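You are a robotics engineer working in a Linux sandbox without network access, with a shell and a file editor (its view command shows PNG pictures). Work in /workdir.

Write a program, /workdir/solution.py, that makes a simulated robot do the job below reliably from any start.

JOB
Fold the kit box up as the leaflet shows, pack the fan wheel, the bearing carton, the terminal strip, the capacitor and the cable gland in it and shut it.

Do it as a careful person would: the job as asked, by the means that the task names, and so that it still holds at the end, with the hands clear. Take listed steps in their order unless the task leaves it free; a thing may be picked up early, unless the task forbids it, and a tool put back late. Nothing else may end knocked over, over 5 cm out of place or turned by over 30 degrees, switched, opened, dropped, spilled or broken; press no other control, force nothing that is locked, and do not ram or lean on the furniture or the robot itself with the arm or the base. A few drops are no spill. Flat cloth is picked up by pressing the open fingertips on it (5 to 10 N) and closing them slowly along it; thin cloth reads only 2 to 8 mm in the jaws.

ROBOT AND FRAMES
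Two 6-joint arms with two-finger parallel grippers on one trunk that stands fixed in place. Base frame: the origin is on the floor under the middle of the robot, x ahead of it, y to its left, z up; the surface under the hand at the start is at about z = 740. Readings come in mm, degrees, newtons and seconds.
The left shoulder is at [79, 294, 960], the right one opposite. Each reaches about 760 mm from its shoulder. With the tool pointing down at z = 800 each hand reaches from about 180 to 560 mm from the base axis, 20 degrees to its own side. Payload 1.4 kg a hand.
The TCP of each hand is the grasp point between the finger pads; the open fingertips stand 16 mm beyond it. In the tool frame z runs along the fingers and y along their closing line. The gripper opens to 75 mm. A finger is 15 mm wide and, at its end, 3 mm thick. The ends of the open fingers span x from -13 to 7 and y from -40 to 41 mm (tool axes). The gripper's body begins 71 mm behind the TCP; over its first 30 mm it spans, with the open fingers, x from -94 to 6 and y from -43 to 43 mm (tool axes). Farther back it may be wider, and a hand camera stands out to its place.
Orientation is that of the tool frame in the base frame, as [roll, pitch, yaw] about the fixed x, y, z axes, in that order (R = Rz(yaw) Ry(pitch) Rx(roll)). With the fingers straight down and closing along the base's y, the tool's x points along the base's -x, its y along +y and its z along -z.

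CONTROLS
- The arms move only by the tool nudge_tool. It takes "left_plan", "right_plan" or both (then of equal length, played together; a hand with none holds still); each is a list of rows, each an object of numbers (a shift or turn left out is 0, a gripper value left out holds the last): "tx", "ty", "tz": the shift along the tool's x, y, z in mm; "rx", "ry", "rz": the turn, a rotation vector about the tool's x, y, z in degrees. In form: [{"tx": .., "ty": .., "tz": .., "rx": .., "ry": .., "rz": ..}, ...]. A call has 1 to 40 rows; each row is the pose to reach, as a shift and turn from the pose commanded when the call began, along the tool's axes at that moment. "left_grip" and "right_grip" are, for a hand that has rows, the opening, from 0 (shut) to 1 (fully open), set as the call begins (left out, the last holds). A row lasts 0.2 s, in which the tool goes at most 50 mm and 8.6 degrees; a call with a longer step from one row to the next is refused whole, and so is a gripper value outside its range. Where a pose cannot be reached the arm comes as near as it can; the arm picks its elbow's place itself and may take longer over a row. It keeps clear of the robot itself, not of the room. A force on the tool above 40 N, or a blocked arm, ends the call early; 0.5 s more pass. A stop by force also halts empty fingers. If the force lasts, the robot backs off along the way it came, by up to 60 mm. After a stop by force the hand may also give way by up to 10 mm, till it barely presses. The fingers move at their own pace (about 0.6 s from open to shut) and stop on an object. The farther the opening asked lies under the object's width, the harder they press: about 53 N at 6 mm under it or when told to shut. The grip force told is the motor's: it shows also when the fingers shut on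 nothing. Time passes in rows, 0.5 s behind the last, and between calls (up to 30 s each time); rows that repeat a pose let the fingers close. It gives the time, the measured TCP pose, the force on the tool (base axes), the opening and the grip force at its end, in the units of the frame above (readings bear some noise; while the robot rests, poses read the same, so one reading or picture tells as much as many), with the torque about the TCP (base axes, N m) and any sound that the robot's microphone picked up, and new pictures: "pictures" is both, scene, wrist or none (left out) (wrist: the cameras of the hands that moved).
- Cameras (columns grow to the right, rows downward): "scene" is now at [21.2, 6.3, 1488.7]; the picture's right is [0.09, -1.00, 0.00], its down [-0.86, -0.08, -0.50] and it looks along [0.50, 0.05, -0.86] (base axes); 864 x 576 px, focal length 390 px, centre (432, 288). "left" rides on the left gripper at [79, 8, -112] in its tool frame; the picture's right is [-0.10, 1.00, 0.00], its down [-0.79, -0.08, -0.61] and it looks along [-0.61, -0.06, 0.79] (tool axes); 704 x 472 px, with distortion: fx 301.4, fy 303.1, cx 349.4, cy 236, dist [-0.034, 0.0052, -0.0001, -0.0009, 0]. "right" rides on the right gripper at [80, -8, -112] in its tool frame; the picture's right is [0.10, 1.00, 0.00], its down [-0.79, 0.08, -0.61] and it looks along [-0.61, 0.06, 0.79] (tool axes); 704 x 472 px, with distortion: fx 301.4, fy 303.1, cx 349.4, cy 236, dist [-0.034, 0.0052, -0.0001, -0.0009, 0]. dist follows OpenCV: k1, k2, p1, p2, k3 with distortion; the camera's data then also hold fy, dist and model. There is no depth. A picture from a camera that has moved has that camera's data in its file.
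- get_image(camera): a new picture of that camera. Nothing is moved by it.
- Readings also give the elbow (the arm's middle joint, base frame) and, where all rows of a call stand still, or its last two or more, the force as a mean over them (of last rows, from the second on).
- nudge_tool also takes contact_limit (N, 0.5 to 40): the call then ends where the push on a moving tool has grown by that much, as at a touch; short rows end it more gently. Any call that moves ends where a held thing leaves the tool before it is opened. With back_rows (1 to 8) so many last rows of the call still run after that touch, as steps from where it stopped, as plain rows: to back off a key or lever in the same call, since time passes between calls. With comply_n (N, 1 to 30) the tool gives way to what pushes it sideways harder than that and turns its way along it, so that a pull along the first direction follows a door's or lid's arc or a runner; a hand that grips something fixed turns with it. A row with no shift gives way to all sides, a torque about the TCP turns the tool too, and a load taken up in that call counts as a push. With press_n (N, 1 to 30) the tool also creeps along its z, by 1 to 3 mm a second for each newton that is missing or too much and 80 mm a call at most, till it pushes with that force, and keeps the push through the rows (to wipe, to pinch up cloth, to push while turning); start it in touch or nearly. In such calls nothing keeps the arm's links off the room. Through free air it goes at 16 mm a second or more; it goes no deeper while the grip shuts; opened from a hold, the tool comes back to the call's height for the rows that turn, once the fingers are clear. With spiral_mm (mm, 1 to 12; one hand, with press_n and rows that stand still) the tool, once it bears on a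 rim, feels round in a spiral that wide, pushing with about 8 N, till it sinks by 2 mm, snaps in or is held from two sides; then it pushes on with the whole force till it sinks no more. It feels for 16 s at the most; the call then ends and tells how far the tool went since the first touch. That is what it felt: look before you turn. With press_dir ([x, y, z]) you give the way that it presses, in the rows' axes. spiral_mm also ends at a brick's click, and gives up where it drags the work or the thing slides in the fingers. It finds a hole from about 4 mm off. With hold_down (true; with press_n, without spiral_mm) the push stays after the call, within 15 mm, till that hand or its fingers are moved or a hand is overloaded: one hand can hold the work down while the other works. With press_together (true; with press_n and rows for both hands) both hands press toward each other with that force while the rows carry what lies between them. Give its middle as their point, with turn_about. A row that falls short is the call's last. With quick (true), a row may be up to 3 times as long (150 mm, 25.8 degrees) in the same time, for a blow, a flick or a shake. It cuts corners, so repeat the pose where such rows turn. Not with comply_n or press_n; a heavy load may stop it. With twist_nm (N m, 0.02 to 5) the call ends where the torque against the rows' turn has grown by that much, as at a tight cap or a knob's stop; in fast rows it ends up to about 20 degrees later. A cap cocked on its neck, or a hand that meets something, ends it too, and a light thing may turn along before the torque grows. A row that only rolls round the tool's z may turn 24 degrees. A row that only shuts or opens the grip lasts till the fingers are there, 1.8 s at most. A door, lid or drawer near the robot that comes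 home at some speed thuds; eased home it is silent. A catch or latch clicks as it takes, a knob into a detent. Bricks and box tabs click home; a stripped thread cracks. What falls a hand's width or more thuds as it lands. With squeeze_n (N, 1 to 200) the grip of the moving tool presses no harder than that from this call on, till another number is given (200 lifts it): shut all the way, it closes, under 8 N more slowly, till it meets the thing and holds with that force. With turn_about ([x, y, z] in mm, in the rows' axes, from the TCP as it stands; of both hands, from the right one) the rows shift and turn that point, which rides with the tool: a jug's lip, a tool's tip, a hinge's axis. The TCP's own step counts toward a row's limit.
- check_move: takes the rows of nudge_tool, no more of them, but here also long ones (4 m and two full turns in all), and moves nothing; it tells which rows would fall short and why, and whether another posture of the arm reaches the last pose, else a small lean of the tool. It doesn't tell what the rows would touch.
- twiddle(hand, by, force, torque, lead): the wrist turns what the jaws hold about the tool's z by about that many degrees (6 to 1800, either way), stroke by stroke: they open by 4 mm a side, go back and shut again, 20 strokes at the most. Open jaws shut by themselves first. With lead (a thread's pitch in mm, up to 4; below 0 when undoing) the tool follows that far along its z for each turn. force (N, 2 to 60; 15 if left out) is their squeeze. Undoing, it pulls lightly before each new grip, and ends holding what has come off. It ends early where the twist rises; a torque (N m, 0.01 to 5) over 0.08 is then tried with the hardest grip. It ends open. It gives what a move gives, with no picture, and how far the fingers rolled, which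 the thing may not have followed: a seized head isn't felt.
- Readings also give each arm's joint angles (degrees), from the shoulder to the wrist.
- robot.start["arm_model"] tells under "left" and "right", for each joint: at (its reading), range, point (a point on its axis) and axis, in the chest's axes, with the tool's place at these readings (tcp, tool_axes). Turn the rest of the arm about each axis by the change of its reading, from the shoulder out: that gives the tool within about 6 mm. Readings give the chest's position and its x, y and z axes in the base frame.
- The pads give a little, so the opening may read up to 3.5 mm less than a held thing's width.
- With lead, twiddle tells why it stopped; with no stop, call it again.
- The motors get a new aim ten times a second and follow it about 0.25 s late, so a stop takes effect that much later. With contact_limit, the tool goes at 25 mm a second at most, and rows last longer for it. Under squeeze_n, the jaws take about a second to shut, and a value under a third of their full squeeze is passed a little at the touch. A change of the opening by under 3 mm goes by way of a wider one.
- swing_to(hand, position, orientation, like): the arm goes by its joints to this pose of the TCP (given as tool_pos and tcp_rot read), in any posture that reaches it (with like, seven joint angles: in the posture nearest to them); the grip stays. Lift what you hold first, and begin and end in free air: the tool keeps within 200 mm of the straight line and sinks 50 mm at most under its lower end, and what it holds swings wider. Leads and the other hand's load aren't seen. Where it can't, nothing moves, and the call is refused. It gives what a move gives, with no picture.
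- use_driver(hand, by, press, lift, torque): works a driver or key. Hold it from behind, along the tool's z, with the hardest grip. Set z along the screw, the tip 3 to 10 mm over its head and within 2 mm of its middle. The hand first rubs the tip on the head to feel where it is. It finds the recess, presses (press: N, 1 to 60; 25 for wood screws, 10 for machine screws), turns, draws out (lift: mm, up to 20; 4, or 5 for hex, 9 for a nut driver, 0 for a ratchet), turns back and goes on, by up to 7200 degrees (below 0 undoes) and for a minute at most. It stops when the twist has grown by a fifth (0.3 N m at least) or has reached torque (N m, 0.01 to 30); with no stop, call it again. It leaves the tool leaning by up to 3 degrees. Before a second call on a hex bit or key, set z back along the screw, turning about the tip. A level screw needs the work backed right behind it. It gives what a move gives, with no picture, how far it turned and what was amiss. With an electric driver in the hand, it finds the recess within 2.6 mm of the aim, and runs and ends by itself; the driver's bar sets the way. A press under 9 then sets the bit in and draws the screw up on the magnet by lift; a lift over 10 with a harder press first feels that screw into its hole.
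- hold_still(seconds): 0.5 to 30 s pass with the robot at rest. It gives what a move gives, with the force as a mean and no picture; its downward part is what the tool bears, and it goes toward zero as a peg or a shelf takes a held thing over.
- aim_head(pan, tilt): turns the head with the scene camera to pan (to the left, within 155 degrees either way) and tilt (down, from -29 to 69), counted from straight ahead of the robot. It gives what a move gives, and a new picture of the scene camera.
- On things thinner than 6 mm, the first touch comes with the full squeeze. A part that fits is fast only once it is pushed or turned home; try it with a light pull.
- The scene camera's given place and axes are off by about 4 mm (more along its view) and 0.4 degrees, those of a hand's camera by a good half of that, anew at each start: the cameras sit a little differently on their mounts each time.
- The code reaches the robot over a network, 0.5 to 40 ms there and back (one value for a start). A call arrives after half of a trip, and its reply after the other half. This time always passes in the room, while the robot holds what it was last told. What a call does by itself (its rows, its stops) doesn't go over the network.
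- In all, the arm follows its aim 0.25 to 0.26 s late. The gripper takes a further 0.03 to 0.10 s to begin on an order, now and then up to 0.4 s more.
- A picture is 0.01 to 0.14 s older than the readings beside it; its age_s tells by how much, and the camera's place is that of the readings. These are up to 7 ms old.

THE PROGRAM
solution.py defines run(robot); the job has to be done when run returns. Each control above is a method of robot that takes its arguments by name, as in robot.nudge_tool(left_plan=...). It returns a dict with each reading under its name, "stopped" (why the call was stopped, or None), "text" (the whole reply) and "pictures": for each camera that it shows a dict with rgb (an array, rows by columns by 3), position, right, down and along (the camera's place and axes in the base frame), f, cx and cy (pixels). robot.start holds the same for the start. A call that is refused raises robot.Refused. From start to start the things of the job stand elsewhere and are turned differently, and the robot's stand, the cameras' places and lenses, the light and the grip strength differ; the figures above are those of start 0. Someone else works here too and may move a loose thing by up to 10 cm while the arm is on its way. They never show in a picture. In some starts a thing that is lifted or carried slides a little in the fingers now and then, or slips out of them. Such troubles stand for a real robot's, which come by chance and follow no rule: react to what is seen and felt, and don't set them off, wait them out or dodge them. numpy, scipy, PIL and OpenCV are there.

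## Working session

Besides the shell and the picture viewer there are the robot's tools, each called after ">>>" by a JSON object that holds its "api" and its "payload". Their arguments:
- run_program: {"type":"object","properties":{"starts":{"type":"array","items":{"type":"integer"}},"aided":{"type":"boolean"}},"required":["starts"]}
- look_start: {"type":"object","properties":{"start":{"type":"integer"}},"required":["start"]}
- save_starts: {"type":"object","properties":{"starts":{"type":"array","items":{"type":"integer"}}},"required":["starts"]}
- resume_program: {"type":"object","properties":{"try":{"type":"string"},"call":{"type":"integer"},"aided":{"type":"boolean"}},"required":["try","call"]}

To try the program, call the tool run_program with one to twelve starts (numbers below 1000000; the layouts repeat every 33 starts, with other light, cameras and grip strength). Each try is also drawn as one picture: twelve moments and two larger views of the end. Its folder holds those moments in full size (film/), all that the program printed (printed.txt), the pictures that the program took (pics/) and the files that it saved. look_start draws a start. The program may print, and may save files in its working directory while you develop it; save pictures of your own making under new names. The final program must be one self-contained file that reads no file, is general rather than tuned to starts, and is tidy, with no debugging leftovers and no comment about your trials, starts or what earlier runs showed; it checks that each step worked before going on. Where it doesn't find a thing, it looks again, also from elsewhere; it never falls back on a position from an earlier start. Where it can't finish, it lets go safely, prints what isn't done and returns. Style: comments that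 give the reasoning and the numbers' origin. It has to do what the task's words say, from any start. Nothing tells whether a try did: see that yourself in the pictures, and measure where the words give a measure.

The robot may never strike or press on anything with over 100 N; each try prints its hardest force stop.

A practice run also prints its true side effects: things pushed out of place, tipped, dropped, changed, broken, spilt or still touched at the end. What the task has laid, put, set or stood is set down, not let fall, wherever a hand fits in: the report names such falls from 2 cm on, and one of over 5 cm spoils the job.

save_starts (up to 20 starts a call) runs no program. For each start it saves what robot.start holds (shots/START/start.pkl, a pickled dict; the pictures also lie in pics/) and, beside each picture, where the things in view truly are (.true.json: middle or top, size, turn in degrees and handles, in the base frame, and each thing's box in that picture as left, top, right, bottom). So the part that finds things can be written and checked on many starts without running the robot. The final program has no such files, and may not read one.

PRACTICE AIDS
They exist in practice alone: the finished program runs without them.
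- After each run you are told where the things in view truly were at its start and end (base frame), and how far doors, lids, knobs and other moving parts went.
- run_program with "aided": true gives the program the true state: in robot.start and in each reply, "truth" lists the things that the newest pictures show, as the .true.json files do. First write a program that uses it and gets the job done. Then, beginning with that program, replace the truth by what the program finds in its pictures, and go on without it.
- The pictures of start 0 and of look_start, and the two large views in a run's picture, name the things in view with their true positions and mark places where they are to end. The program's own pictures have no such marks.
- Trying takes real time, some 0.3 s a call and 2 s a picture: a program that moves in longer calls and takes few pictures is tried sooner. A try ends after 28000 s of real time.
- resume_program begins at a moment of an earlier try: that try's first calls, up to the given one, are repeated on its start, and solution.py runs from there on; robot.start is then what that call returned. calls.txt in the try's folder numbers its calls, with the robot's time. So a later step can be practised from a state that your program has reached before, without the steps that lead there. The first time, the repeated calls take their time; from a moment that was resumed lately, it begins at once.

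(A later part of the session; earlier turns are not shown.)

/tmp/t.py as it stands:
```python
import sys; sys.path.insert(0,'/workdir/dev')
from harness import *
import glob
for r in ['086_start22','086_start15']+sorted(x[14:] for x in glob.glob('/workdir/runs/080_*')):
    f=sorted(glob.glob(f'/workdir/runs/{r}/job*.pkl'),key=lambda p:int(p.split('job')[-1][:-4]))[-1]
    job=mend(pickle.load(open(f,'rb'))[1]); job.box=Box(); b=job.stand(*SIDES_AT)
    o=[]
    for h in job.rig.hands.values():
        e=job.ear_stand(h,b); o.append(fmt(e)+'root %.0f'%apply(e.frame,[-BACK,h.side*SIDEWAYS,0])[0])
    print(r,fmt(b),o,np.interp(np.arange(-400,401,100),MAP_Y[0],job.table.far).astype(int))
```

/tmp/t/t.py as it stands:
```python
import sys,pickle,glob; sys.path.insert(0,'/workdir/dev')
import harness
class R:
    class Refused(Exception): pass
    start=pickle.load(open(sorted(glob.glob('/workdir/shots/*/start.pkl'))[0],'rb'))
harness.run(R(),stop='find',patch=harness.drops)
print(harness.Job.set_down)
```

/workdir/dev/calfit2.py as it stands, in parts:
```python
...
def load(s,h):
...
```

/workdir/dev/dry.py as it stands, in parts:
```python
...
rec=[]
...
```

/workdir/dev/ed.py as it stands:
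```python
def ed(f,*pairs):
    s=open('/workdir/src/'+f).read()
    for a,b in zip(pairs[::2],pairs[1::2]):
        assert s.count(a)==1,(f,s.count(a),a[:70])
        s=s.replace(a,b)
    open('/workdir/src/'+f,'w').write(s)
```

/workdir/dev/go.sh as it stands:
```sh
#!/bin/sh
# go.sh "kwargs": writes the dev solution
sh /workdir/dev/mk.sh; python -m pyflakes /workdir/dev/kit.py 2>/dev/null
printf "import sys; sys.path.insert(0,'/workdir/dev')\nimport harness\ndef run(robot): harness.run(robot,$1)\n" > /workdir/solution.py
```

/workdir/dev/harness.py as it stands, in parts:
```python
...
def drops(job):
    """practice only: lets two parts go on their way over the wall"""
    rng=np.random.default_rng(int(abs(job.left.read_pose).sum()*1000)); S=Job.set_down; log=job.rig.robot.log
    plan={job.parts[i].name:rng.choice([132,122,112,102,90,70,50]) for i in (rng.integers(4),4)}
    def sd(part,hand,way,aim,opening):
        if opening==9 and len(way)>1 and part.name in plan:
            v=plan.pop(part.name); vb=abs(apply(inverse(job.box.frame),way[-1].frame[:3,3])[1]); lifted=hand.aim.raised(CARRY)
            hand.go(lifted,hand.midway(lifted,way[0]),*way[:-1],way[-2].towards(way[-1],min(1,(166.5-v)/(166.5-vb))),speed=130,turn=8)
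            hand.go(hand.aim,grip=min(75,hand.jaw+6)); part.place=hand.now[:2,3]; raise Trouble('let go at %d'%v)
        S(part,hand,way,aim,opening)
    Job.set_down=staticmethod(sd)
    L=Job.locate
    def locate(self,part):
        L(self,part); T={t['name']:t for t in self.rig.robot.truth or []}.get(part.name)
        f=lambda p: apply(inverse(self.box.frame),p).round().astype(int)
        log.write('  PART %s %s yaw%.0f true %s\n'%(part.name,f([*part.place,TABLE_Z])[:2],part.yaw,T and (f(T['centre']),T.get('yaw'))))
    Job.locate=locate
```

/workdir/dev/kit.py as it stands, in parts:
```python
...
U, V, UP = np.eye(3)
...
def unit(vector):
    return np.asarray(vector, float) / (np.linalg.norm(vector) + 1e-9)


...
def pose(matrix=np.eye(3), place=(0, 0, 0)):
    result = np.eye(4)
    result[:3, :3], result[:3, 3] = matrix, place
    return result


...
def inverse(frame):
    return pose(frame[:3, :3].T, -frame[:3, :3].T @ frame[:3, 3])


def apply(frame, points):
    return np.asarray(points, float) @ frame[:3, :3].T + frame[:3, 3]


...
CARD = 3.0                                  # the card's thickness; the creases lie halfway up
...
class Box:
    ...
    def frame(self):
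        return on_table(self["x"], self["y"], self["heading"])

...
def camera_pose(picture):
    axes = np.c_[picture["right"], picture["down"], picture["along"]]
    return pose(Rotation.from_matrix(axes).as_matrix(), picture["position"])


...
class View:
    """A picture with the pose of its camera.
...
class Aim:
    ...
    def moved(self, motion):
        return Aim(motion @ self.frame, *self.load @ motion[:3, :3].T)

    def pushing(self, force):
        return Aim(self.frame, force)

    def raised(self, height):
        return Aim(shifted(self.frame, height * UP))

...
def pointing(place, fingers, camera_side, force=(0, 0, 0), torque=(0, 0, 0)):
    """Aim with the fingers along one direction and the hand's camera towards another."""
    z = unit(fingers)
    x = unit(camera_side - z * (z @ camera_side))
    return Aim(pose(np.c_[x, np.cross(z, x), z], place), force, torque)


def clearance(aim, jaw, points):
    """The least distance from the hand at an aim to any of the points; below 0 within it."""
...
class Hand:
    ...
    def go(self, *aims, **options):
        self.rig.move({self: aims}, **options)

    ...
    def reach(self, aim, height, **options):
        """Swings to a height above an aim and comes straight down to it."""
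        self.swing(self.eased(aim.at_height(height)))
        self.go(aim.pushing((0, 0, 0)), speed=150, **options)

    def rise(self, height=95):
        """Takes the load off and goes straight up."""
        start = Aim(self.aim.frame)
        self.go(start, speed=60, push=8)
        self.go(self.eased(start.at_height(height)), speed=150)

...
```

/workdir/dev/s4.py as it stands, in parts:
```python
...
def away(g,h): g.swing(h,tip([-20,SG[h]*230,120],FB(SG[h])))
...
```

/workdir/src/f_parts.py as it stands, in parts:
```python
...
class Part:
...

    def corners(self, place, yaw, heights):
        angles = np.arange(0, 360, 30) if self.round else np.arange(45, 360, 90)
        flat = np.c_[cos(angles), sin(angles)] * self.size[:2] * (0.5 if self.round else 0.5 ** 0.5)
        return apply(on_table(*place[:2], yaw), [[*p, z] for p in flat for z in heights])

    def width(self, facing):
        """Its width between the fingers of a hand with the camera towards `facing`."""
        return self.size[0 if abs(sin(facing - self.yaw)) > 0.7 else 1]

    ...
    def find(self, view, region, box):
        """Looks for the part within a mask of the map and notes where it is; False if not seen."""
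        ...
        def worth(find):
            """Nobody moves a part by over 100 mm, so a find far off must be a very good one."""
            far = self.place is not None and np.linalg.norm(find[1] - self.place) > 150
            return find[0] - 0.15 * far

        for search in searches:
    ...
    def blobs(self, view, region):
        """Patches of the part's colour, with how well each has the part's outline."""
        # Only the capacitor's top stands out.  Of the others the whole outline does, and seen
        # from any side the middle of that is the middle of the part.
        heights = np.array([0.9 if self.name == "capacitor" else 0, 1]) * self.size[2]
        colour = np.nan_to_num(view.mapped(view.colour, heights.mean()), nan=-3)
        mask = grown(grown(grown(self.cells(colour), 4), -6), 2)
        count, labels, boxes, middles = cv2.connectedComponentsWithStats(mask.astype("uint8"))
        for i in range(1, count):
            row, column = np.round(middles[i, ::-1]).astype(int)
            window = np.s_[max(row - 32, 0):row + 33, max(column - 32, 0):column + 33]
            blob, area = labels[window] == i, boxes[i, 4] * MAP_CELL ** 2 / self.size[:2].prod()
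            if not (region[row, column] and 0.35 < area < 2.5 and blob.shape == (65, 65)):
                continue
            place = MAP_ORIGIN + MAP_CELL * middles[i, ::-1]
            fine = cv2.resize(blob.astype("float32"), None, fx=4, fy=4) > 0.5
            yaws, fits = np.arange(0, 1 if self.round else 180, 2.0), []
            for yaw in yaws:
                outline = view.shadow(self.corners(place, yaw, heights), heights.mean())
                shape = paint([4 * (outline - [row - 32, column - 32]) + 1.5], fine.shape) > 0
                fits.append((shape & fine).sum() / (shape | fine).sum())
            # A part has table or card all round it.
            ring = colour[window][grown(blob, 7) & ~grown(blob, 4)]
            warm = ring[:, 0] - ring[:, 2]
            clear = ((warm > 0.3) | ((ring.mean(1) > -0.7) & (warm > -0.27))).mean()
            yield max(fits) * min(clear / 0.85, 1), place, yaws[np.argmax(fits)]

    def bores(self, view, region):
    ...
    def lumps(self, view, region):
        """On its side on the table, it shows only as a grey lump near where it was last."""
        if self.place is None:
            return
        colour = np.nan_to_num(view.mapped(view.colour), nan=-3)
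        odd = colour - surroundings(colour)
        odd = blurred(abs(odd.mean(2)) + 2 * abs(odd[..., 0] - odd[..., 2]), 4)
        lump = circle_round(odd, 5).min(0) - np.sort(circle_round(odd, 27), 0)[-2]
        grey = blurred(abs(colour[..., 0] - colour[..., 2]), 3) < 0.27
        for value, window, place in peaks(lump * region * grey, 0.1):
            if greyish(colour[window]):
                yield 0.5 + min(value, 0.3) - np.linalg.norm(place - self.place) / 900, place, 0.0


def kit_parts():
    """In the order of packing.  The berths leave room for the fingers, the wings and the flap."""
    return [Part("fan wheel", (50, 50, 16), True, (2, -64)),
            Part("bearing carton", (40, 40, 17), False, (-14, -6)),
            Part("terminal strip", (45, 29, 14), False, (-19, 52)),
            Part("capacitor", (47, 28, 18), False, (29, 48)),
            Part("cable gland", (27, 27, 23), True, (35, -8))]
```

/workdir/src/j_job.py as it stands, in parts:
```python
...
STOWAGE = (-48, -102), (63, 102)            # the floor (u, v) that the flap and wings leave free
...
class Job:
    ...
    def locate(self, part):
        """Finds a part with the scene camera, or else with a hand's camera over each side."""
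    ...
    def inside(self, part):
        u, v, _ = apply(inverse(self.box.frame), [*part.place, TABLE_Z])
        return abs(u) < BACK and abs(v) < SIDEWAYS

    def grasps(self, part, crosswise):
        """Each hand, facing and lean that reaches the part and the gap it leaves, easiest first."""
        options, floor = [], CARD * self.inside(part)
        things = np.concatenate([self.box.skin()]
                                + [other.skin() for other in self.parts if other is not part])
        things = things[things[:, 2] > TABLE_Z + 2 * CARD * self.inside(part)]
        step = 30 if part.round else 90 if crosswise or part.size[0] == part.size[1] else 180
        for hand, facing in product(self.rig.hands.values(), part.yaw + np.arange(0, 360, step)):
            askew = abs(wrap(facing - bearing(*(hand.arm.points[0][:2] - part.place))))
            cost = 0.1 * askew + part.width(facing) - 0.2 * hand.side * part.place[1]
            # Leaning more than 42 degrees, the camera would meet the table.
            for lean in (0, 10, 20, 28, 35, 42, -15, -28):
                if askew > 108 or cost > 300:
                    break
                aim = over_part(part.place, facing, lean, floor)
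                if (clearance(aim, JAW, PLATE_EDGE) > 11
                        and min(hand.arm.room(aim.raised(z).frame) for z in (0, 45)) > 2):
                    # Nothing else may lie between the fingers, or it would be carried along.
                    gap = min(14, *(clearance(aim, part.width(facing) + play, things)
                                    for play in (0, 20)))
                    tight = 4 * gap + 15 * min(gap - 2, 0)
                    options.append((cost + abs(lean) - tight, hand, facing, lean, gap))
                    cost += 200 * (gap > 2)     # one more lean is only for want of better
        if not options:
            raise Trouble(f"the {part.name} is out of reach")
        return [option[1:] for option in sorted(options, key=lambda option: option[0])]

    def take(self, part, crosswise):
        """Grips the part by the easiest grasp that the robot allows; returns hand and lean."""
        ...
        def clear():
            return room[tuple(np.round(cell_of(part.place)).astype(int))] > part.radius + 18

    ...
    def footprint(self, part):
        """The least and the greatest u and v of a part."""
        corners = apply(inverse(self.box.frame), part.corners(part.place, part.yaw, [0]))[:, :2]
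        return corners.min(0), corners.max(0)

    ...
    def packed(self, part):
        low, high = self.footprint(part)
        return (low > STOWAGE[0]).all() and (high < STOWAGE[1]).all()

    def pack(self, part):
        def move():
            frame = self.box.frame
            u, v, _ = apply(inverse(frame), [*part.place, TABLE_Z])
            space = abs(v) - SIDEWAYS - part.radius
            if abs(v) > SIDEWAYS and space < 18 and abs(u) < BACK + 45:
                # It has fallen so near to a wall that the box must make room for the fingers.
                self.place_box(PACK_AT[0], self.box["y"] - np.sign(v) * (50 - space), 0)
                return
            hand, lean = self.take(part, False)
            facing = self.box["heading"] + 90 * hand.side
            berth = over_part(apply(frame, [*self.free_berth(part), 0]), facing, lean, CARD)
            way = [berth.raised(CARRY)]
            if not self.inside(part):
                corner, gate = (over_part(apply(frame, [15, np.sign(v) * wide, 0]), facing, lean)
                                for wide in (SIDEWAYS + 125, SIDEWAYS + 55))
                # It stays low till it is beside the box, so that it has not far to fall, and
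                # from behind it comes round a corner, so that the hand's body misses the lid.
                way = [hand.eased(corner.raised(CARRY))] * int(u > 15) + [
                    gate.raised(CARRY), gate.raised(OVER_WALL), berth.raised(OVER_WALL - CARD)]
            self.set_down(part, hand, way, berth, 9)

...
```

```bash
cd /workdir; cat > /tmp/e.py <<'E'
import sys; sys.path.insert(0,'dev')
from ed import ed
ed('f_parts.py','''            yield max(fits) * min(clear / 0.85, 1), place, yaws[np.argmax(fits)]
''','''            # Outlines fit by 0.8 on the table, but only by 0.6 in the shade of the box.
            expected = 0.12 * (self.away(place) < 20)
            yield max(fits) * min(clear / 0.85, 1) + expected, place, yaws[np.argmax(fits)]
''','''            far = self.place is not None and np.linalg.norm(find[1] - self.place) > 150
            return find[0] - 0.15 * far
''','''            return find[0] - 0.15 * (150 < self.away(find[1]) < np.inf)
''','''    def corners(self, place, yaw, heights):
''','''    def away(self, place):
        """How far a place is from where the part was last."""
        return np.inf if self.place is None else np.linalg.norm(place - self.place)

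    def corners(self, place, yaw, heights):
''','''        if self.place is None:
            return
''','','''np.linalg.norm(place - self.place) / 900''','''self.away(place) / 900''',
'''True, (2, -64))''','''True, (-5, -64))''')
ed('j_job.py','''                    gap = min(14, *(clearance(aim, part.width(facing) + play, things)
                                    for play in (0, 20)))
''','''                    gap = min(14, *(clearance(aim, jaw, things)
                                    for jaw in np.linspace(0, part.width(facing) + 20, 6)))
''','''    def pack(self, part):
''','''    def draw_in(self, part):
        """Slides a part off the walls with the fingertips pressed on its top."""
        low, high = self.footprint(part)
        shift = np.maximum(STOWAGE[0] - low + 14, 0) - np.maximum(high - STOWAGE[1] + 14, 0)
        top, shift = np.r_[(low + high) / 2, CARD + part.size[2]], np.r_[shift, 0]
        hand = self.left if top[1] > 0 else self.right
        aim = pointing(top, -UP, hand.outward, -4 * UP)
        hand.reach(aim.raised(15), 110, grip=0)
        hand.go(aim, aim.moved(pose(place=shift)).pushing(2 * unit(shift) - 4 * UP), speed=20)
        hand.rise(110)

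    def pack(self, part):
''','''            hand, lean = self.take(part, False)
''','''            if self.inside(part) and self.grasps(part, False)[0][3] < 2:
                self.draw_in(part)              # it has fallen where the fingers find no room
                return
            hand, lean = self.take(part, False)
''')
E
python /tmp/e.py; sh dev/mk.sh; python dev/lint.py
cat > /tmp/m4.py <<'E'
import sys,time; sys.path.insert(0,'/workdir/dev')
from dry import *
for r,j,n in ((122,431,443),(128,409,421),(106,426,438),(110,423,435),(111,419,431),(113,402,414),(100,419,431),(121,445,457)):
    d=f'/workdir/runs/111_start{r}'; job=pickle.load(open(f'{d}/job{j}.pkl','rb'))[1]; p=pickle.load(open(f'{d}/p{n}_scene.pkl','rb')); job.view=View(p,camera_pose(p)@p['err']); g=job.parts[4]; g.place=apply(job.box.frame,[20,-60,0])[:2]
    job.rig.call=lambda *a,**k: rec.append(None)
    job.locate(g); t=time.process_time(); G=job.grasps(g,False); print(r,apply(inverse(job.box.frame),[*g.place,740]).round(),job.packed(g),[(h.name,int(f),l,round(float(gp),1)) for h,f,l,gp in G[:2]],'%.1fs'%(time.process_time()-t))
    if not job.packed(g): rec.clear(); job.draw_in(g); print('   ',min(x for x in rec if x)[:3], job.right.aim.frame[:3,3].round())
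E
OMP_NUM_THREADS=1 python /tmp/m4.py
```

```text
attrs never read set()
122 [ 53. -76.   0.] False [('right', 150, 28, -2.7), ('right', 300, -15, -3.3)] 0.7s
    (np.float64(14.63590563550541), 'r', 3) [ 36. -75. 110.]
128 [ 50. -94.   0.] False [('right', 270, 0, -6.9), ('right', 240, 0, -7.2)] 1.0s
    (np.float64(18.166345667711482), 'r', 3) [ 36. -75. 110.]
106 [ 46. -89.   0.] False [('right', 270, 0, -6.1), ('right', 270, 10, -6.4)] 0.9s
    (np.float64(24.703014490650446), 'r', 3) [ 36. -75. 110.]
110 [ 38. -99.   0.] False [('right', 300, -28, -4.2), ('right', 270, 0, -6.3)] 0.7s
    (np.float64(27.078814984278573), 'r', 3) [ 36. -75. 110.]
111 [ 52. -99.   0.] False [('right', 270, 0, -6.7), ('right', 240, 0, -7.1)] 0.7s
    (np.float64(24.52294022859806), 'r', 3) [ 36. -75. 110.]
113 [ 51. -97.   0.] False [('right', 240, 0, -7.0), ('right', 180, 20, -6.0)] 0.6s
    (np.float64(29.082809047107965), 'r', 3) [ 36. -75. 110.]
100 [ 52. -97.   0.] False [('right', 180, 20, -6.4), ('right', 270, 0, -7.3)] 0.5s
    (np.float64(30.488885471612257), 'r', 3) [ 36. -75. 110.]
121 [ 29. -91.   0.] False [('right', 300, -15, -0.7), ('right', 300, 0, -3.9)] 0.6s
    (np.float64(33.493711040527025), 'r', 3) [ 29. -75. 110.]
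```

```bash
cd /workdir; python - <<'E'
s=open('dev/harness.py').read()
s=s.replace("plan={job.parts[i].name:rng.choice([132,122,112,102,90,70,50]) for i in (rng.integers(4),4)}","plan={job.parts[rng.choice([1,0,2,3,0])].name:rng.choice([126,116,108,100,92]),'cable gland':rng.choice([112,102,102,90,70])}")
open('dev/harness.py','w').write(s)
E
sh dev/go.sh "film=(),patch=harness.drops"; HH=0 OMP_NUM_THREADS=1 timeout 300 python dev/full.py 104 62 | head -12; cd /tmp/t; python t.py
```

```text
62 [382, -5, 0]
  fold in the left wing: 16l5@fold_wing1573 x302 hh-14  
  fold in the right wing: 15r5@fold_wing1573 x302 hh-13  
  turn the lid to the right hand: 23l3@seat_tabs1436 x231 hh334  park[r [100, 0] -7>22/17]
  shut the lid: 14l3@together1632 x283 hh77  park[r [0, 100] -7>-4/-5]
end None
<function drops.<locals>.sd at 0x7f883997f740>
```

>>> {"api": "run_program", "payload": {"starts": [122,128,101,104,106,110,111,113], "aided": true}}

```text
start 122: the program ran to its end; ended at 874 s after 537 calls; force stops 0; side effects: none; picture: runs/112_start122/film.png
truly, at the start (base frame, mm): kit box middle [440.0, -118.0, 741.0], turned -111.0 degrees; fan wheel middle [702.0, -385.0, 749.0], turned -123.0 degrees; kit box inside top [441.0, -118.0, 743.0], turned -111.0 degrees; bearing carton middle [393.0, 163.0, 748.0], turned 145.0 degrees; terminal strip middle [484.0, 90.0, 751.0], turned 81.0 degrees; capacitor middle [533.0, 191.0, 749.0], turned 174.0 degrees; cable gland middle [404.0, -322.0, 751.0], turned 166.0 degrees; kit box right front ear middle [305.0, -209.0, 741.0], turned to -0.0 degrees (shut 90.0, open 0.0); kit box right side middle [391.0, -243.0, 741.0], turned to 0.0 degrees (shut 90.0, open 0.0); kit box front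 wall middle [356.0, -85.0, 741.0], turned to -0.0 degrees (shut 90.0, open 0.0); kit box wall top middle [332.0, -76.0, 741.0], turned to -0.0 degrees (shut 90.0, open 0.0); kit box inner wall middle [309.0, -67.0, 741.0], turned to -0.0 degrees (shut 90.0, open 0.0); kit box right back ear middle [474.0, -275.0, 741.0], turned to 0.0 degrees (shut 90.0, open 0.0); kit box back wall middle [523.0, -150.0, 741.0], turned to -0.0 degrees (shut 90.0, open 0.0); kit box right lid wing middle [559.0, -297.0, 741.0], turned to 0.0 degrees (shut 90.0, open 0.0); kit box left front ear middle [403.0, 41.0, 741.0], turned to -0.0 degrees (shut 90.0, open 0.0)
truly, at the end (base frame, mm): kit box middle [376.0, 6.0, 741.0], turned -180.0 degrees; fan wheel middle [310.0, 15.0, 752.0], turned -168.0 degrees; kit box inside top [376.0, 5.0, 743.0], turned -180.0 degrees; bearing carton middle [372.0, 23.0, 751.0], turned -1.0 degrees; terminal strip middle [433.0, 27.0, 754.0], turned 0.0 degrees; capacitor middle [430.0, -26.0, 752.0], turned 1.0 degrees; cable gland middle [283.0, -28.0, 754.0], turned -14.0 degrees
truly, parts that move: kit box right front ear turns from 90 (shut) to 0 (open) degrees: -0 at the start, -34 to 144.2 on the way, 89.6 at the end; kit box right side turns from 90 (shut) to 0 (open) degrees: 0 at the start, 0 to 148.1 on the way, 89 at the end; kit box front wall turns from 90 (shut) to 0 (open) degrees: -0 at the start, -0.1 to 91.3 on the way, 89.4 at the end; kit box wall top turns from 90 (shut) to 0 (open) degrees: -0 at the start, -0 to 97.5 on the way, 80.5 at the end; kit box inner wall turns from 90 (shut) to 0 (open) degrees: -0 at the start, -0 to 110.3 on the way, 98.4 at the end; kit box right back ear turns from 90 (shut) to 0 (open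) degrees: 0 at the start, -33.9 to 151.8 on the way, 89.4 at the end; kit box back wall turns from 90 (shut) to 0 (open) degrees: -0 at the start, -0.6 to 90.6 on the way, 88.4 at the end; kit box right lid wing turns from 90 (shut) to 0 (open) degrees: 0 at the start, -0.1 to 143.1 on the way, 87.6 at the end
packing the fan wheel: let go at 92; looking again
packing the bearing carton: stopped in row 10 (left hand): the held thing left the tool; the commanded pose is now the measured one; looking again
packing the cable gland: let go at 102; looking again
end (377,8,-90) fw=90 wt=80 iw=99 bw=85 l=102 f=84 ls=89 lfe=90 lbe=80 lw=88 rs=89 rfe=90 rbe=80 rw=88

start 128: the program ran to its end; ended at 970 s after 617 calls; force stops 0; side effects: none; picture: runs/112_start128/film.png
truly, at the start (base frame, mm): kit box middle [472.0, 4.0, 741.0], turned -67.0 degrees; fan wheel middle [605.0, -213.0, 749.0], turned -41.0 degrees; kit box inside top [473.0, 5.0, 743.0], turned -67.0 degrees; bearing carton middle [563.0, 271.0, 748.0], turned -74.0 degrees; terminal strip middle [450.0, 233.0, 751.0], turned 74.0 degrees; capacitor middle [635.0, 277.0, 749.0], turned -20.0 degrees; cable gland middle [582.0, -288.0, 751.0], turned -49.0 degrees; kit box right front ear middle [439.0, -155.0, 741.0], turned to -0.0 degrees (shut 90.0, open 0.0)
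truly, at the end (base frame, mm): kit box middle [376.0, -19.0, 741.0], turned 180.0 degrees; fan wheel middle [329.0, -15.0, 768.0], turned 173.0 degrees; kit box inside top [376.0, -21.0, 743.0], turned 180.0 degrees; terminal strip middle [431.0, 2.0, 754.0], turned -178.0 degrees; capacitor middle [426.0, -47.0, 752.0], turned -180.0 degrees; cable gland middle [302.0, -51.0, 754.0], turned -53.0 degrees
truly, parts that move: kit box right front ear turns from 90 (shut) to 0 (open) degrees: -0 at the start, -28 to 143.1 on the way, 89.6 at the end; kit box left side turns from 90 (shut) to 0 (open) degrees: 0 at the start, 0 to 147.9 on the way, 89.6 at the end; kit box left back ear turns from 90 (shut) to 0 (open) degrees: 0 at the start, -33.1 to 152 on the way, 89.3 at the end; kit box left front ear turns from 90 (shut) to 0 (open) degrees: -0 at the start, -33.2 to 144.9 on the way, 89.6 at the end; kit box front wall turns from 90 (shut) to 0 (open) degrees: -0 at the start, -0.1 to 91.9 on the way, 89.3 at the end; kit box left lid wing turns from 90 (shut) to 0 (open) degrees: 0 at the start, 0 to 145.7 on the way, 87.5 at the end; kit box wall top turns from 90 (shut) to 0 (open) degrees: -0 at the start, -0 to 98.1 on the way, 85.2 at the end; kit box inner wall turns from 90 (shut) to 0 (open) degrees: -0 at the start, -0 to 110.2 on the way, 93.9 at the end
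packing the fan wheel: let go at 92; looking again
packing the cable gland: let go at 90; looking again
FAILED press the lid home @593 call 617 Trouble('pressing the lid home did not work')
end (377,-12,-90) fw=90 wt=80 iw=99 bw=84 l=88 f=85 ls=89 lfe=90 lbe=100 lw=89 rs=89 rfe=90 rbe=96 rw=89

start 101: the program ran to its end; ended at 783 s after 459 calls; force stops 0; side effects: none; picture: runs/112_start101/film.png
truly, at the start (base frame, mm): kit box middle [417.0, -13.0, 741.0], turned -98.0 degrees; fan wheel middle [566.0, -423.0, 749.0], turned -169.0 degrees; kit box inside top [418.0, -13.0, 743.0], turned -98.0 degrees; bearing carton middle [265.0, 294.0, 748.0], turned 178.0 degrees; terminal strip middle [558.0, 206.0, 751.0], turned -131.0 degrees; capacitor middle [339.0, 214.0, 749.0], turned 88.0 degrees; cable gland middle [454.0, -399.0, 751.0], turned 80.0 degrees; kit box left front ear middle [344.0, 132.0, 741.0], turned to -0.0 degrees (shut 90.0, open 0.0); kit box right side middle [398.0, -146.0, 741.0], turned to 0.0 degrees (shut 90.0, open 0.0); kit box right front ear middle [307.0, -133.0, 741.0], turned to -0.0 degrees (shut 90.0, open 0.0); kit box wall top middle [303.0, 3.0, 741.0], turned to -0.0 degrees (shut 90.0, open 0.0); kit box inner wall middle [277.0, 6.0, 741.0], turned to -0.0 degrees (shut 90.0, open 0.0); kit box left side middle [435.0, 120.0, 741.0], turned to 0.0 degrees (shut 90.0, open 0.0); kit box front wall middle [328.0, -1.0, 741.0], turned to -0.0 degrees (shut 90.0, open 0.0); kit box right back ear middle [486.0, -158.0, 741.0], turned to 0.0 degrees (shut 90.0, open 0.0); kit box back wall middle [505.0, -25.0, 741.0], turned to -0.0 degrees (shut 90.0, open 0.0)
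truly, at the end (base frame, mm): kit box middle [362.0, 5.0, 741.0], turned 179.0 degrees; kit box inside top [362.0, 3.0, 743.0], turned 179.0 degrees; capacitor middle [410.0, -31.0, 752.0], turned 0.0 degrees
truly, parts that move: kit box left front ear turns from 90 (shut) to 0 (open) degrees: -0 at the start, -30 to 147.1 on the way, 89.6 at the end; kit box right side turns from 90 (shut) to 0 (open) degrees: 0 at the start, 0 to 146.4 on the way, 89.7 at the end; kit box right front ear turns from 90 (shut) to 0 (open) degrees: -0 at the start, -27.9 to 145 on the way, 89.6 at the end; kit box wall top turns from 90 (shut) to 0 (open) degrees: -0 at the start, -0 to 97.5 on the way, 82.2 at the end; kit box inner wall turns from 90 (shut) to 0 (open) degrees: -0 at the start, -0 to 111.7 on the way, 96.8 at the end; kit box left side turns from 90 (shut) to 0 (open) degrees: 0 at the start, 0 to 147.1 on the way, 89.1 at the end; kit box front wall turns from 90 (shut) to 0 (open) degrees: -0 at the start, -0.1 to 91.8 on the way, 89.4 at the end; kit box right back ear turns from 90 (shut) to 0 (open) degrees: 0 at the start, -27.9 to 153.7 on the way, 89.3 at the end
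packing the fan wheel: let go at 92; looking again
packing the cable gland: let go at 102; looking again
end (367,7,-91) fw=90 wt=80 iw=99 bw=84 l=102 f=84 ls=89 lfe=90 lbe=81 lw=88 rs=89 rfe=90 rbe=90 rw=88

start 104: the program ran to its end; ended at 1174 s after 794 calls; force stops 0; side effects: none; picture: runs/112_start104/film.png
truly, at the start (base frame, mm): kit box middle [424.0, 21.0, 741.0], turned -115.0 degrees; fan wheel middle [511.0, -241.0, 749.0], turned 62.0 degrees; kit box inside top [426.0, 20.0, 743.0], turned -115.0 degrees; bearing carton middle [326.0, 275.0, 748.0], turned 101.0 degrees; terminal strip middle [557.0, 233.0, 751.0], turned 14.0 degrees; capacitor middle [518.0, 321.0, 749.0], turned -107.0 degrees; cable gland middle [332.0, -219.0, 751.0], turned -165.0 degrees; kit box right back ear middle [447.0, -138.0, 741.0], turned to 0.0 degrees (shut 90.0, open 0.0); kit box right side middle [367.0, -101.0, 741.0], turned to 0.0 degrees (shut 90.0, open 0.0); kit box right lid wing middle [531.0, -166.0, 741.0], turned to 0.0 degrees (shut 90.0, open 0.0); kit box right front ear middle [284.0, -62.0, 741.0], turned to -0.0 degrees (shut 90.0, open 0.0); kit box left front ear middle [398.0, 181.0, 741.0], turned to -0.0 degrees (shut 90.0, open 0.0)
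truly, at the end (base frame, mm): kit box middle [378.0, -20.0, 741.0], turned -179.0 degrees; fan wheel middle [322.0, -11.0, 768.0], turned 91.0 degrees; kit box inside top [378.0, -22.0, 743.0], turned -179.0 degrees; bearing carton middle [368.0, -5.0, 751.0], turned -90.0 degrees; terminal strip middle [433.0, -1.0, 754.0], turned -179.0 degrees; capacitor middle [414.0, -55.0, 752.0], turned -1.0 degrees; cable gland middle [366.0, -55.0, 754.0], turned 106.0 degrees
truly, parts that move: kit box right back ear turns from 90 (shut) to 0 (open) degrees: 0 at the start, -26.5 to 153.6 on the way, 89.3 at the end; kit box right side turns from 90 (shut) to 0 (open) degrees: 0 at the start, 0 to 145.6 on the way, 89.2 at the end; kit box right lid wing turns from 90 (shut) to 0 (open) degrees: 0 at the start, 0 to 145.3 on the way, 87.4 at the end; kit box right front ear turns from 90 (shut) to 0 (open) degrees: -0 at the start, -26.5 to 145.1 on the way, 89.6 at the end; kit box left front ear turns from 90 (shut) to 0 (open) degrees: -0 at the start, -12 to 145.4 on the way, 89.6 at the end; kit box left side turns from 90 (shut) to 0 (open) degrees: 0 at the start, 0 to 140.2 on the way, 88.8 at the end; kit box inner wall turns from 90 (shut) to 0 (open) degrees: -0 at the start, -0 to 110.9 on the way, 98.5 at the end; kit box wall top turns from 90 (shut) to 0 (open) degrees: -0 at the start, -0 to 97.3 on the way, 80.5 at the end
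packing the fan wheel: let go at 108; looking again
packing the fan wheel: the fan wheel is not in the fingers; looking again
moving the box: swing_to was refused: it found no way there; nothing moved; looking again
moving the box: swing_to was refused: it found no way there; nothing moved; looking again
packing the fan wheel: swing_to was refused: it found no way there; nothing moved; looking again
packing the fan wheel: swing_to was refused: it found no way there; nothing moved; looking again
moving the box: swing_to was refused: it found no way there; nothing moved; looking again
packing the cable gland: let go at 112; looking again
moving the box: swing_to was refused: it found no way there; nothing moved; looking again
FAILED press the lid home @770 call 794 Trouble('pressing the lid home did not work')
end (379,-15,-89) fw=90 wt=80 iw=99 bw=84 l=89 f=84 ls=89 lfe=90 lbe=78 lw=89 rs=89 rfe=90 rbe=99 rw=88

start 106: the program ran to its end; ended at 816 s after 497 calls; force stops 0; side effects: none; picture: runs/112_start106/film.png
truly, at the start (base frame, mm): kit box middle [449.0, -110.0, 741.0], turned -124.0 degrees; fan wheel middle [506.0, -415.0, 749.0], turned 134.0 degrees; kit box inside top [451.0, -111.0, 743.0], turned -124.0 degrees; bearing carton middle [517.0, 160.0, 748.0], turned 131.0 degrees; terminal strip middle [448.0, 161.0, 751.0], turned -68.0 degrees; capacitor middle [310.0, 118.0, 749.0], turned -125.0 degrees; cable gland middle [361.0, -310.0, 751.0], turned -87.0 degrees; kit box right front ear middle [298.0, -170.0, 741.0], turned to -0.0 degrees (shut 90.0, open 0.0); kit box right side middle [374.0, -222.0, 741.0], turned to 0.0 degrees (shut 90.0, open 0.0); kit box wall top middle [354.0, -46.0, 741.0],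 turned to -0.0 degrees (shut 90.0, open 0.0); kit box front wall middle [375.0, -60.0, 741.0], turned to -0.0 degrees (shut 90.0, open 0.0); kit box inner wall middle [333.0, -32.0, 741.0], turned to -0.0 degrees (shut 90.0, open 0.0); kit box right back ear middle [448.0, -271.0, 741.0], turned to 0.0 degrees (shut 90.0, open 0.0); kit box back wall middle [523.0, -160.0, 741.0], turned to -0.0 degrees (shut 90.0, open 0.0); kit box left front ear middle [448.0, 52.0, 741.0], turned to -0.0 degrees (shut 90.0, open 0.0); kit box right lid wing middle [526.0, -311.0, 741.0], turned to 0.0 degrees (shut 90.0, open 0.0)
truly, at the end (base frame, mm): kit box middle [376.0, 10.0, 741.0], turned 180.0 degrees; fan wheel middle [313.0, 18.0, 752.0], turned 165.0 degrees; kit box inside top [376.0, 8.0, 743.0], turned 180.0 degrees; bearing carton middle [370.0, 26.0, 751.0], turned 1.0 degrees; terminal strip middle [429.0, 32.0, 754.0], turned -178.0 degrees; capacitor middle [426.0, -14.0, 752.0], turned 179.0 degrees; cable gland middle [302.0, -38.0, 754.0], turned 106.0 degrees
truly, parts that move: kit box right front ear turns from 90 (shut) to 0 (open) degrees: -0 at the start, -31.8 to 145.3 on the way, 89.6 at the end; kit box right side turns from 90 (shut) to 0 (open) degrees: 0 at the start, 0 to 147.6 on the way, 89.4 at the end; kit box wall top turns from 90 (shut) to 0 (open) degrees: -0 at the start, -0 to 97.5 on the way, 80.9 at the end; kit box front wall turns from 90 (shut) to 0 (open) degrees: -0 at the start, -0.1 to 91.4 on the way, 89.4 at the end; kit box inner wall turns from 90 (shut) to 0 (open) degrees: -0 at the start, -0 to 110.4 on the way, 98.1 at the end; kit box right back ear turns from 90 (shut) to 0 (open) degrees: 0 at the start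, -31.8 to 151.2 on the way, 89.3 at the end; kit box back wall turns from 90 (shut) to 0 (open) degrees: -0 at the start, -0.6 to 90.6 on the way, 87.7 at the end; kit box left front ear turns from 90 (shut) to 0 (open) degrees: -0 at the start, -27.9 to 142.3 on the way, 89.6 at the end
packing the capacitor: let go at 100; looking again
packing the cable gland: let go at 70; looking again
end (373,6,-90) fw=90 wt=80 iw=99 bw=84 l=100 f=84 ls=89 lfe=90 lbe=93 lw=88 rs=89 rfe=90 rbe=79 rw=88

start 110: the program ran to its end; ended at 1072 s after 669 calls; force stops 1, the hardest at 40 N; side effects: none; picture: runs/112_start110/film.png
truly, at the start (base frame, mm): kit box middle [427.0, -129.0, 741.0], turned -97.0 degrees; fan wheel middle [402.0, -492.0, 749.0], turned -90.0 degrees; kit box inside top [429.0, -129.0, 743.0], turned -97.0 degrees; bearing carton middle [503.0, 77.0, 748.0], turned -101.0 degrees; terminal strip middle [388.0, 200.0, 751.0], turned 112.0 degrees; capacitor middle [483.0, 223.0, 749.0], turned -146.0 degrees; cable gland middle [486.0, -327.0, 751.0], turned 80.0 degrees; kit box right front ear middle [320.0, -251.0, 741.0], turned to -0.0 degrees (shut 90.0, open 0.0); kit box right side middle [411.0, -262.0, 741.0], turned to 0.0 degrees (shut 90.0, open 0.0); kit box right back ear middle [499.0, -272.0, 741.0], turned to 0.0 degrees (shut 90.0, open 0.0)
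truly, at the end (base frame, mm): kit box middle [372.0, 5.0, 741.0], turned 178.0 degrees; fan wheel middle [314.0, 10.0, 752.0], turned -55.0 degrees; kit box inside top [372.0, 3.0, 743.0], turned 178.0 degrees; bearing carton middle [369.0, 15.0, 751.0], turned -3.0 degrees; terminal strip middle [427.0, 18.0, 754.0], turned 177.0 degrees; capacitor middle [421.0, -32.0, 752.0], turned -1.0 degrees; cable gland middle [274.0, -39.0, 756.0], turned 92.0 degrees; kit box lid middle [369.0, -82.0, 837.0], turned to 47.3 degrees (shut 90.0, open 0.0); kit box lid flap middle [370.0, -55.0, 901.0], turned to 72.3 degrees (shut 90.0, open 0.0); kit box right lid wing middle [262.0, -62.0, 838.0], turned to 86.7 degrees (shut 90.0, open 0.0)
truly, parts that move: kit box right front ear turns from 90 (shut) to 0 (open) degrees: -0 at the start, -29.8 to 144.1 on the way, 89.6 at the end; kit box right side turns from 90 (shut) to 0 (open) degrees: 0 at the start, 0 to 147.1 on the way, 89.4 at the end; kit box right back ear turns from 90 (shut) to 0 (open) degrees: 0 at the start, -29.7 to 153.2 on the way, 88.5 at the end; kit box right lid wing turns from 90 (shut) to 0 (open) degrees: 0 at the start, 0 to 146.3 on the way, 86.7 at the end; kit box front wall turns from 90 (shut) to 0 (open) degrees: -0 at the start, -0.1 to 91.4 on the way, 89.3 at the end; kit box wall top turns from 90 (shut) to 0 (open) degrees: -0 at the start, -0 to 97.5 on the way, 86.6 at the end; kit box inner wall turns from 90 (shut) to 0 (open) degrees: -0 at the start, -0 to 111.5 on the way, 92.5 at the end; kit box left front ear turns from 90 (shut) to 0 (open) degrees: -0 at the start, -32.4 to 146.2 on the way, 89.8 at the end
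rolling the front wall: stopped in row 11 (left hand): the force on the tool passed its limit at 40 N (the readings are from after the stop); the commanded pose is now the measured one; looking again
packing the terminal strip: stopped in row 19 (left hand): the held thing left the tool; the commanded pose is now the measured one; looking again
packing the cable gland: let go at 102; looking again
FAILED shut the lid @527 call 669 Trouble('shutting the lid did not work')
end (376,8,-92) fw=90 wt=80 iw=99 bw=52 l=44 f=70 ls=89 lfe=90 lbe=80 lw=92 rs=89 rfe=90 rbe=90 rw=82

start 111: the program ran to its end; ended at 1211 s after 763 calls; force stops 0; side effects: none; picture: runs/112_start111/film.png
truly, at the start (base frame, mm): kit box middle [377.0, 65.0, 741.0], turned -107.0 degrees; fan wheel middle [668.0, -273.0, 749.0], turned 172.0 degrees; kit box inside top [379.0, 64.0, 743.0], turned -107.0 degrees; bearing carton middle [360.0, 442.0, 748.0], turned -48.0 degrees; terminal strip middle [542.0, 392.0, 751.0], turned -131.0 degrees; capacitor middle [323.0, 344.0, 749.0], turned 151.0 degrees; cable gland middle [385.0, -179.0, 751.0], turned -70.0 degrees; kit box right front ear middle [250.0, -36.0, 741.0], turned to -0.0 degrees (shut 90.0, open 0.0); kit box left front ear middle [329.0, 220.0, 741.0], turned to -0.0 degrees (shut 90.0, open 0.0); kit box right side middle [338.0, -63.0, 741.0], turned to 0.0 degrees (shut 90.0, open 0.0); kit box left side middle [417.0, 193.0, 741.0], turned to 0.0 degrees (shut 90.0, open 0.0); kit box front wall middle [292.0, 91.0, 741.0], turned to -0.0 degrees (shut 90.0, open 0.0); kit box wall top middle [267.0, 99.0, 741.0], turned to -0.0 degrees (shut 90.0, open 0.0); kit box inner wall middle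 [243.0, 106.0, 741.0], turned to -0.0 degrees (shut 90.0, open 0.0); kit box right back ear middle [422.0, -89.0, 741.0], turned to 0.0 degrees (shut 90.0, open 0.0); kit box left back ear middle [501.0, 167.0, 741.0], turned to 0.0 degrees (shut 90.0, open 0.0)
truly, at the end (base frame, mm): kit box middle [365.0, 11.0, 741.0], turned 177.0 degrees; fan wheel middle [301.0, 15.0, 752.0], turned 164.0 degrees; kit box inside top [365.0, 10.0, 743.0], turned 177.0 degrees; bearing carton middle [365.0, 23.0, 751.0], turned 89.0 degrees; terminal strip middle [428.0, 24.0, 754.0], turned -4.0 degrees; capacitor middle [418.0, -28.0, 752.0], turned -3.0 degrees; cable gland middle [266.0, -13.0, 757.0], turned -92.0 degrees; kit box lid middle [361.0, -78.0, 838.0], turned to 44.0 degrees (shut 90.0, open 0.0); kit box lid flap middle [362.0, -56.0, 906.0], turned to 63.0 degrees (shut 90.0, open 0.0); kit box right lid wing middle [254.0, -56.0, 839.0], turned to 86.3 degrees (shut 90.0, open 0.0)
truly, parts that move: kit box right front ear turns from 90 (shut) to 0 (open) degrees: -0 at the start, -29.1 to 147 on the way, 89.6 at the end; kit box left front ear turns from 90 (shut) to 0 (open) degrees: -0 at the start, -27.9 to 145.3 on the way, 89.7 at the end; kit box right side turns from 90 (shut) to 0 (open) degrees: 0 at the start, 0 to 146.9 on the way, 88.9 at the end; kit box left side turns from 90 (shut) to 0 (open) degrees: 0 at the start, 0 to 146.4 on the way, 88.9 at the end; kit box front wall turns from 90 (shut) to 0 (open) degrees: -0 at the start, -0.1 to 91.4 on the way, 89.4 at the end; kit box wall top turns from 90 (shut) to 0 (open) degrees: -0 at the start, -0 to 97.5 on the way, 83.8 at the end; kit box inner wall turns from 90 (shut)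 to 0 (open) degrees: -0 at the start, -0 to 111.6 on the way, 95.3 at the end; kit box right back ear turns from 90 (shut) to 0 (open) degrees: 0 at the start, -29 to 152.7 on the way, 89 at the end
packing the terminal strip: stopped in row 10 (left hand): the held thing left the tool; the commanded pose is now the measured one; looking again
packing the capacitor: let go at 126; looking again
packing the cable gland: let go at 102; looking again
FAILED shut the lid @565 call 763 Trouble('shutting the lid did not work')
end (372,16,-92) fw=90 wt=80 iw=99 bw=49 l=46 f=64 ls=89 lfe=90 lbe=101 lw=83 rs=89 rfe=90 rbe=87 rw=83

start 113: the program ran to its end; ended at 813 s after 500 calls; force stops 1, the hardest at 40 N; side effects: kit fan was dropped, not set down; picture: runs/112_start113/film.png
truly, at the start (base frame, mm): kit box middle [474.0, -85.0, 741.0], turned -100.0 degrees; fan wheel middle [483.0, -288.0, 749.0], turned -132.0 degrees; kit box inside top [476.0, -85.0, 743.0], turned -100.0 degrees; bearing carton middle [343.0, 202.0, 748.0], turned 124.0 degrees; terminal strip middle [350.0, 107.0, 751.0], turned -145.0 degrees; capacitor middle [450.0, 258.0, 749.0], turned -174.0 degrees; cable gland middle [505.0, -375.0, 751.0], turned -154.0 degrees; kit box right front ear middle [360.0, -201.0, 741.0], turned to -0.0 degrees (shut 90.0, open 0.0); kit box left front ear middle [407.0, 63.0, 741.0], turned to -0.0 degrees (shut 90.0, open 0.0); kit box right side middle [450.0, -217.0, 741.0], turned to 0.0 degrees (shut 90.0, open 0.0); kit box wall top middle [361.0, -65.0, 741.0], turned to -0.0 degrees (shut 90.0, open 0.0); kit box front wall middle [386.0, -69.0, 741.0], turned to -0.0 degrees (shut 90.0, open 0.0); kit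 box inner wall middle [336.0, -60.0, 741.0], turned to -0.0 degrees (shut 90.0, open 0.0); kit box left side middle [498.0, 47.0, 741.0], turned to 0.0 degrees (shut 90.0, open 0.0); kit box right back ear middle [537.0, -233.0, 741.0], turned to 0.0 degrees (shut 90.0, open 0.0); kit box back wall middle [562.0, -101.0, 741.0], turned to -0.0 degrees (shut 90.0, open 0.0)
truly, at the end (base frame, mm): kit box middle [363.0, -3.0, 741.0], turned 178.0 degrees; kit box inside top [363.0, -5.0, 743.0], turned 178.0 degrees; capacitor middle [415.0, -42.0, 752.0], turned -1.0 degrees
truly, parts that move: kit box right front ear turns from 90 (shut) to 0 (open) degrees: -0 at the start, -27.9 to 145.3 on the way, 89.6 at the end; kit box left front ear turns from 90 (shut) to 0 (open) degrees: -0 at the start, -30 to 145.4 on the way, 89.6 at the end; kit box right side turns from 90 (shut) to 0 (open) degrees: 0 at the start, 0 to 146.4 on the way, 89.8 at the end; kit box wall top turns from 90 (shut) to 0 (open) degrees: -0 at the start, -0 to 97.9 on the way, 85.9 at the end; kit box front wall turns from 90 (shut) to 0 (open) degrees: -0 at the start, -0.1 to 91.6 on the way, 89.4 at the end; kit box inner wall turns from 90 (shut) to 0 (open) degrees: -0 at the start, -0 to 111.1 on the way, 93.2 at the end; kit box left side turns from 90 (shut) to 0 (open) degrees: 0 at the start, 0 to 147.1 on the way, 89.7 at the end; kit box right back ear turns from 90 (shut) to 0 (open) degrees: 0 at the start, -27.9 to 153.8 on the way, 89.3 at the end
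setting the terminal strip aside: stopped in row 9 (left hand): the held thing left the tool; the commanded pose is now the measured one; looking again
rolling the front wall: stopped in row 11 (left hand): the force on the tool passed its limit at 40 N (the readings are from after the stop); the commanded pose is now the measured one; looking again
packing the fan wheel: let go at 108; looking again
packing the cable gland: let go at 102; looking again
end (368,5,-91) fw=90 wt=80 iw=99 bw=84 l=98 f=84 ls=89 lfe=90 lbe=79 lw=88 rs=89 rfe=90 rbe=79 rw=88
```

```bash
cd /workdir; grep -n "def roll_front" -B22 -A62 src/g_folds.py | sed 's/^[0-9]*[-:]//' ; for r in 112_start110 111_start110; do awk '/^== [0-9]+ roll the front/{f=1} /bend the back/{f=0} f' runs/$r/log.txt | sed 's/STOP stopped.*/STOP/; s/ rot\[[^]]*\]//' | grep -v swing| cut -c1-150 | head -34; done
```

```text
    hold_down(holder, (85 * end, -12 * near[1]), -23 * UP, 0, lean=39, twist=50)
    hand.go(pinch(), grip=0, squeeze=200)
    # One aim more is checked than is used, to keep a margin to the other arm.
    way = hand.feasible([tipped(5, 2)] + [tipped(a, 4) for a in (12, 20, 28, 35, 38, 41, top, 46)])
    hand.go(*way[:-1] or way, speed=80)
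    hand.rig.wait(3)
    hand.go(tipped(35, 2), tipped(0.6 * top, 2), speed=80)
    holder.go(Aim(holder.aim.frame), push=8)
    holder.go(holder.aim.moved(pose(place=50 * holder.outward + 100 * UP)), speed=150)
    hand.go(*(tipped(a, 0) for a in np.linspace(0.5 * top, 0, 4)), speed=80)
    hand.go(pinch(), grip=30)
    hand.go(pinch(100), speed=150)


def seat_tabs(hand):
    """Presses on the double front wall's inner edge, which drives its tabs into their slots."""
    plane = Across(hand, (-BACK + 7, 0), -U)
    hand.reach(plane.aim(0, 58), 90, grip=0)
    hand.go(plane.aim(0, 50, 0, (0, -2)), plane.aim(0, 48, 0, (0, -18)))
    hand.rise()


def roll_front(hand):
    """Lifts the front wall, rolls it over the ears and presses its tabs into their slots."""
    plane, jaw, clicks = Across(hand, (-BACK, 0), -U), 48, hand.rig.clicks

    def rolling(angle, radius=33, force=9):
        """The inner finger on the inner wall, which is `angle` on from the upright front wall."""
        middle, last = 88 + angle / 2, 88 + angle
        out = WALL * cos(88) + 6.9 * cos(middle) + radius * cos(last) + 1.5 * sin(last)
        z = 1.5 + WALL * sin(88) + 6.9 * sin(middle) + radius * sin(last) - 1.5 * cos(last)
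        push = last + min(0, 0.3 * (60 - angle))
        return plane.aim(out + 3 * max(0, cos(angle)), z, 0,
                         (-force * sin(push), force * cos(push)), -jaw)

    hand.swing(plane.aim(110, 90, -12))
    hold_down(hand.other, (40, 0), [-2, 0, -23], 12, lean=32)
    hand.go(plane.aim(110, 22, -12), speed=150, grip=0)
    hand.go(plane.aim(92, 24, -12, (-2, 0)), plane.aim(82, 40, -12, (-5, 2)),
            plane.aim(63, 62, -8, (-5, 1)), plane.aim(37, 79, 0, (-4.5, 0)))
    # The outer finger now keeps the front wall upright, and the inner one rolls the rest over.
    hand.go(plane.aim(13, 81, 0, (-4.5, -1), -jaw), rolling(15, force=5), rolling(25, force=8),
            grip=jaw)
    hand.go(rolling(45), rolling(65), rolling(90), rolling(110), rolling(128, 36),
            plane.aim(-27, 18, 0, (4, -8), -jaw), plane.aim(-25, 11, 0, (6, -8), -jaw))
    hand.go(plane.aim(-4, 12, 0, (0, -2)), speed=60, grip=0, squeeze=200)
    hand.rig.wait(2)
    # The tabs now stand over their slots.  Under a light grip the fingers slide down the two
    # walls, and drag the inner one down into the slots.
    hand.go(plane.aim(-4, 11, 0, (0, -4)), grip=0, squeeze=17)
    hand.go(plane.aim(-4, 6, 0, (0, -26)), push=2)
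    hand.rig.wait(3)
    hand.go(plane.aim(-4, 6, 0, (0, -6)), push=6)
    hand.go(plane.aim(-4, 6, 0, (0, -6)), grip=40, squeeze=200)
    hand.go(plane.aim(-4, 12), plane.aim(-4, 75), speed=120)
    hand.other.rise()
    if hand.rig.clicks < clicks + 2:            # one for each tab; a press on top may yet seat them
        hand.other.park()
        seat_tabs(hand)


== 220 roll the front wall over
223 nudge hold_down:1243 |r aim[40 0 12] got[39.6 0.7 14.7] F[0 0 -2] jaw12.3
224 nudge hold_down:1244 |r aim[40 0 3] got[45. -5.5 1.8] F[0 1 -24] jaw12.3
225 nudge roll_front:1454 |l aim[-176 0 22] got[-176.9 0.8 26. ] F[-1 0 0] jaw0.0
226 nudge roll_front:1455 |l aim[-104 0 79] got[-90.1 -0. 86.1] F[2 1 -2] jaw0.0
227 nudge roll_front:1458 |l aim[-82 0 84] got[-68.5 -0.1 81.7] F[5 -1 0] jaw47.2
228 nudge roll_front:1460 |l aim[-66 0 11] got[-72.6 1.7 8.6] F[-5 -1 -6] jaw47.9
229 nudge roll_front:1462 |l aim[-63 0 12] got[-64.5 0.7 9.7] F[1 1 0] jaw8.6
230 hold_ roll_front:1463
231 nudge roll_front:1466 |l aim[-63 0 11] got[-64.5 1.1 9.5] F[1 2 -4] jaw8.7
232 nudge roll_front:1467 |l aim[-63 0 6] got[-66.3 -0. 3.2] F[0 -1 0] jaw9.2 heard: click, click STOP
234 nudge let_go:1830 |r aim[38 -1 7] got[38.4 0.1 7.2] F[1 0 1] jaw28.1
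235 nudge let_go:1835 |r aim[62 -1 100] got[61.9 -4.3 96.9] F[-1 1 2] jaw28.1
237 nudge let_go:1830 |l aim[-66 1 3] got[-66.1 1.1 2.9] F[-1 0 0] jaw28.1
238 nudge let_go:1835 |l aim[-66 1 103] got[-67.7 1.1 99.1] F[0 1 0] jaw28.1
241 get_i
  OBS (380,-11,-87) fw=87 wt=79 iw=100 ls=93 lfe=85 lbe=90 rs=85 rfe=83 rbe=92 ag0.94  ERR x+7 y+1 h+0
   took 21 calls 36s cpu 1s
== 213 roll the front wall over
216 nudge hold_down:1221 |r aim[40 0 12] got[40.7 2.4 15.6] F[0 1 -1] jaw12.1
217 nudge hold_down:1222 |r aim[40 0 3] got[44.6 -2.9 2.8] F[-2 1 -24] jaw12.1
218 nudge roll_front:1432 |l aim[-176 0 22] got[-175.7 1.9 24.9] F[0 0 0] jaw0.0
219 nudge roll_front:1433 |l aim[-103 0 79] got[-89.5 1.6 85.7] F[5 2 -2] jaw0.0
220 nudge roll_front:1436 |l aim[-82 0 84] got[-68.8 1.3 81.8] F[5 2 -1] jaw47.2
221 nudge roll_front:1438 |l aim[-66 0 11] got[-71.4 3. 8.2] F[-4 0 -6] jaw48.4
222 nudge roll_front:1440 |l aim[-62 0 12] got[-64. 2.2 10. ] F[1 -3 -2] jaw8.0
223 hold_ roll_front:1441
224 nudge roll_front:1444 |l aim[-62 0 11] got[-64.2 1.9 9.3] F[1 -2 -4] jaw8.8
225 nudge roll_front:1445 |l aim[-62 0 6] got[-65. 2.6 1.4] F[1 0 -22] jaw8.9 heard: click, click
226 hold_ roll_front:1446
227 nudge roll_front:1447 |l aim[-62 0 6] got[-64.1 2.4 1.6] F[1 0 -3] jaw9.1
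228 nudge roll_front:1448 |l aim[-62 0 6] got[-74.6 2. 2.5] F[4 0 -4] jaw39.5
229 nudge roll_front:1449 |l aim[-62 0 75] got[-65.5 0.2 70.5] F[0 0 0] jaw39.9
230 nudge roll_front:1450 |r aim[40 0 3] got[41.8 -0.2 6.2] F[0 2 -2] jaw12.0
231 nudge roll_front:1450 |r aim[40 0 95] got[39.9 -3.6 91.3] F[0 1 1] jaw12.1
234 get_i
  OBS (380,-12,-87) fw=87 wt=79 iw=100 ls=93 lfe=85 lbe=90 rs=85 rfe=83 rbe=93 ag0.95  ERR x+7 y+1 h-0
   took 21 calls 61s cpu 1s
```

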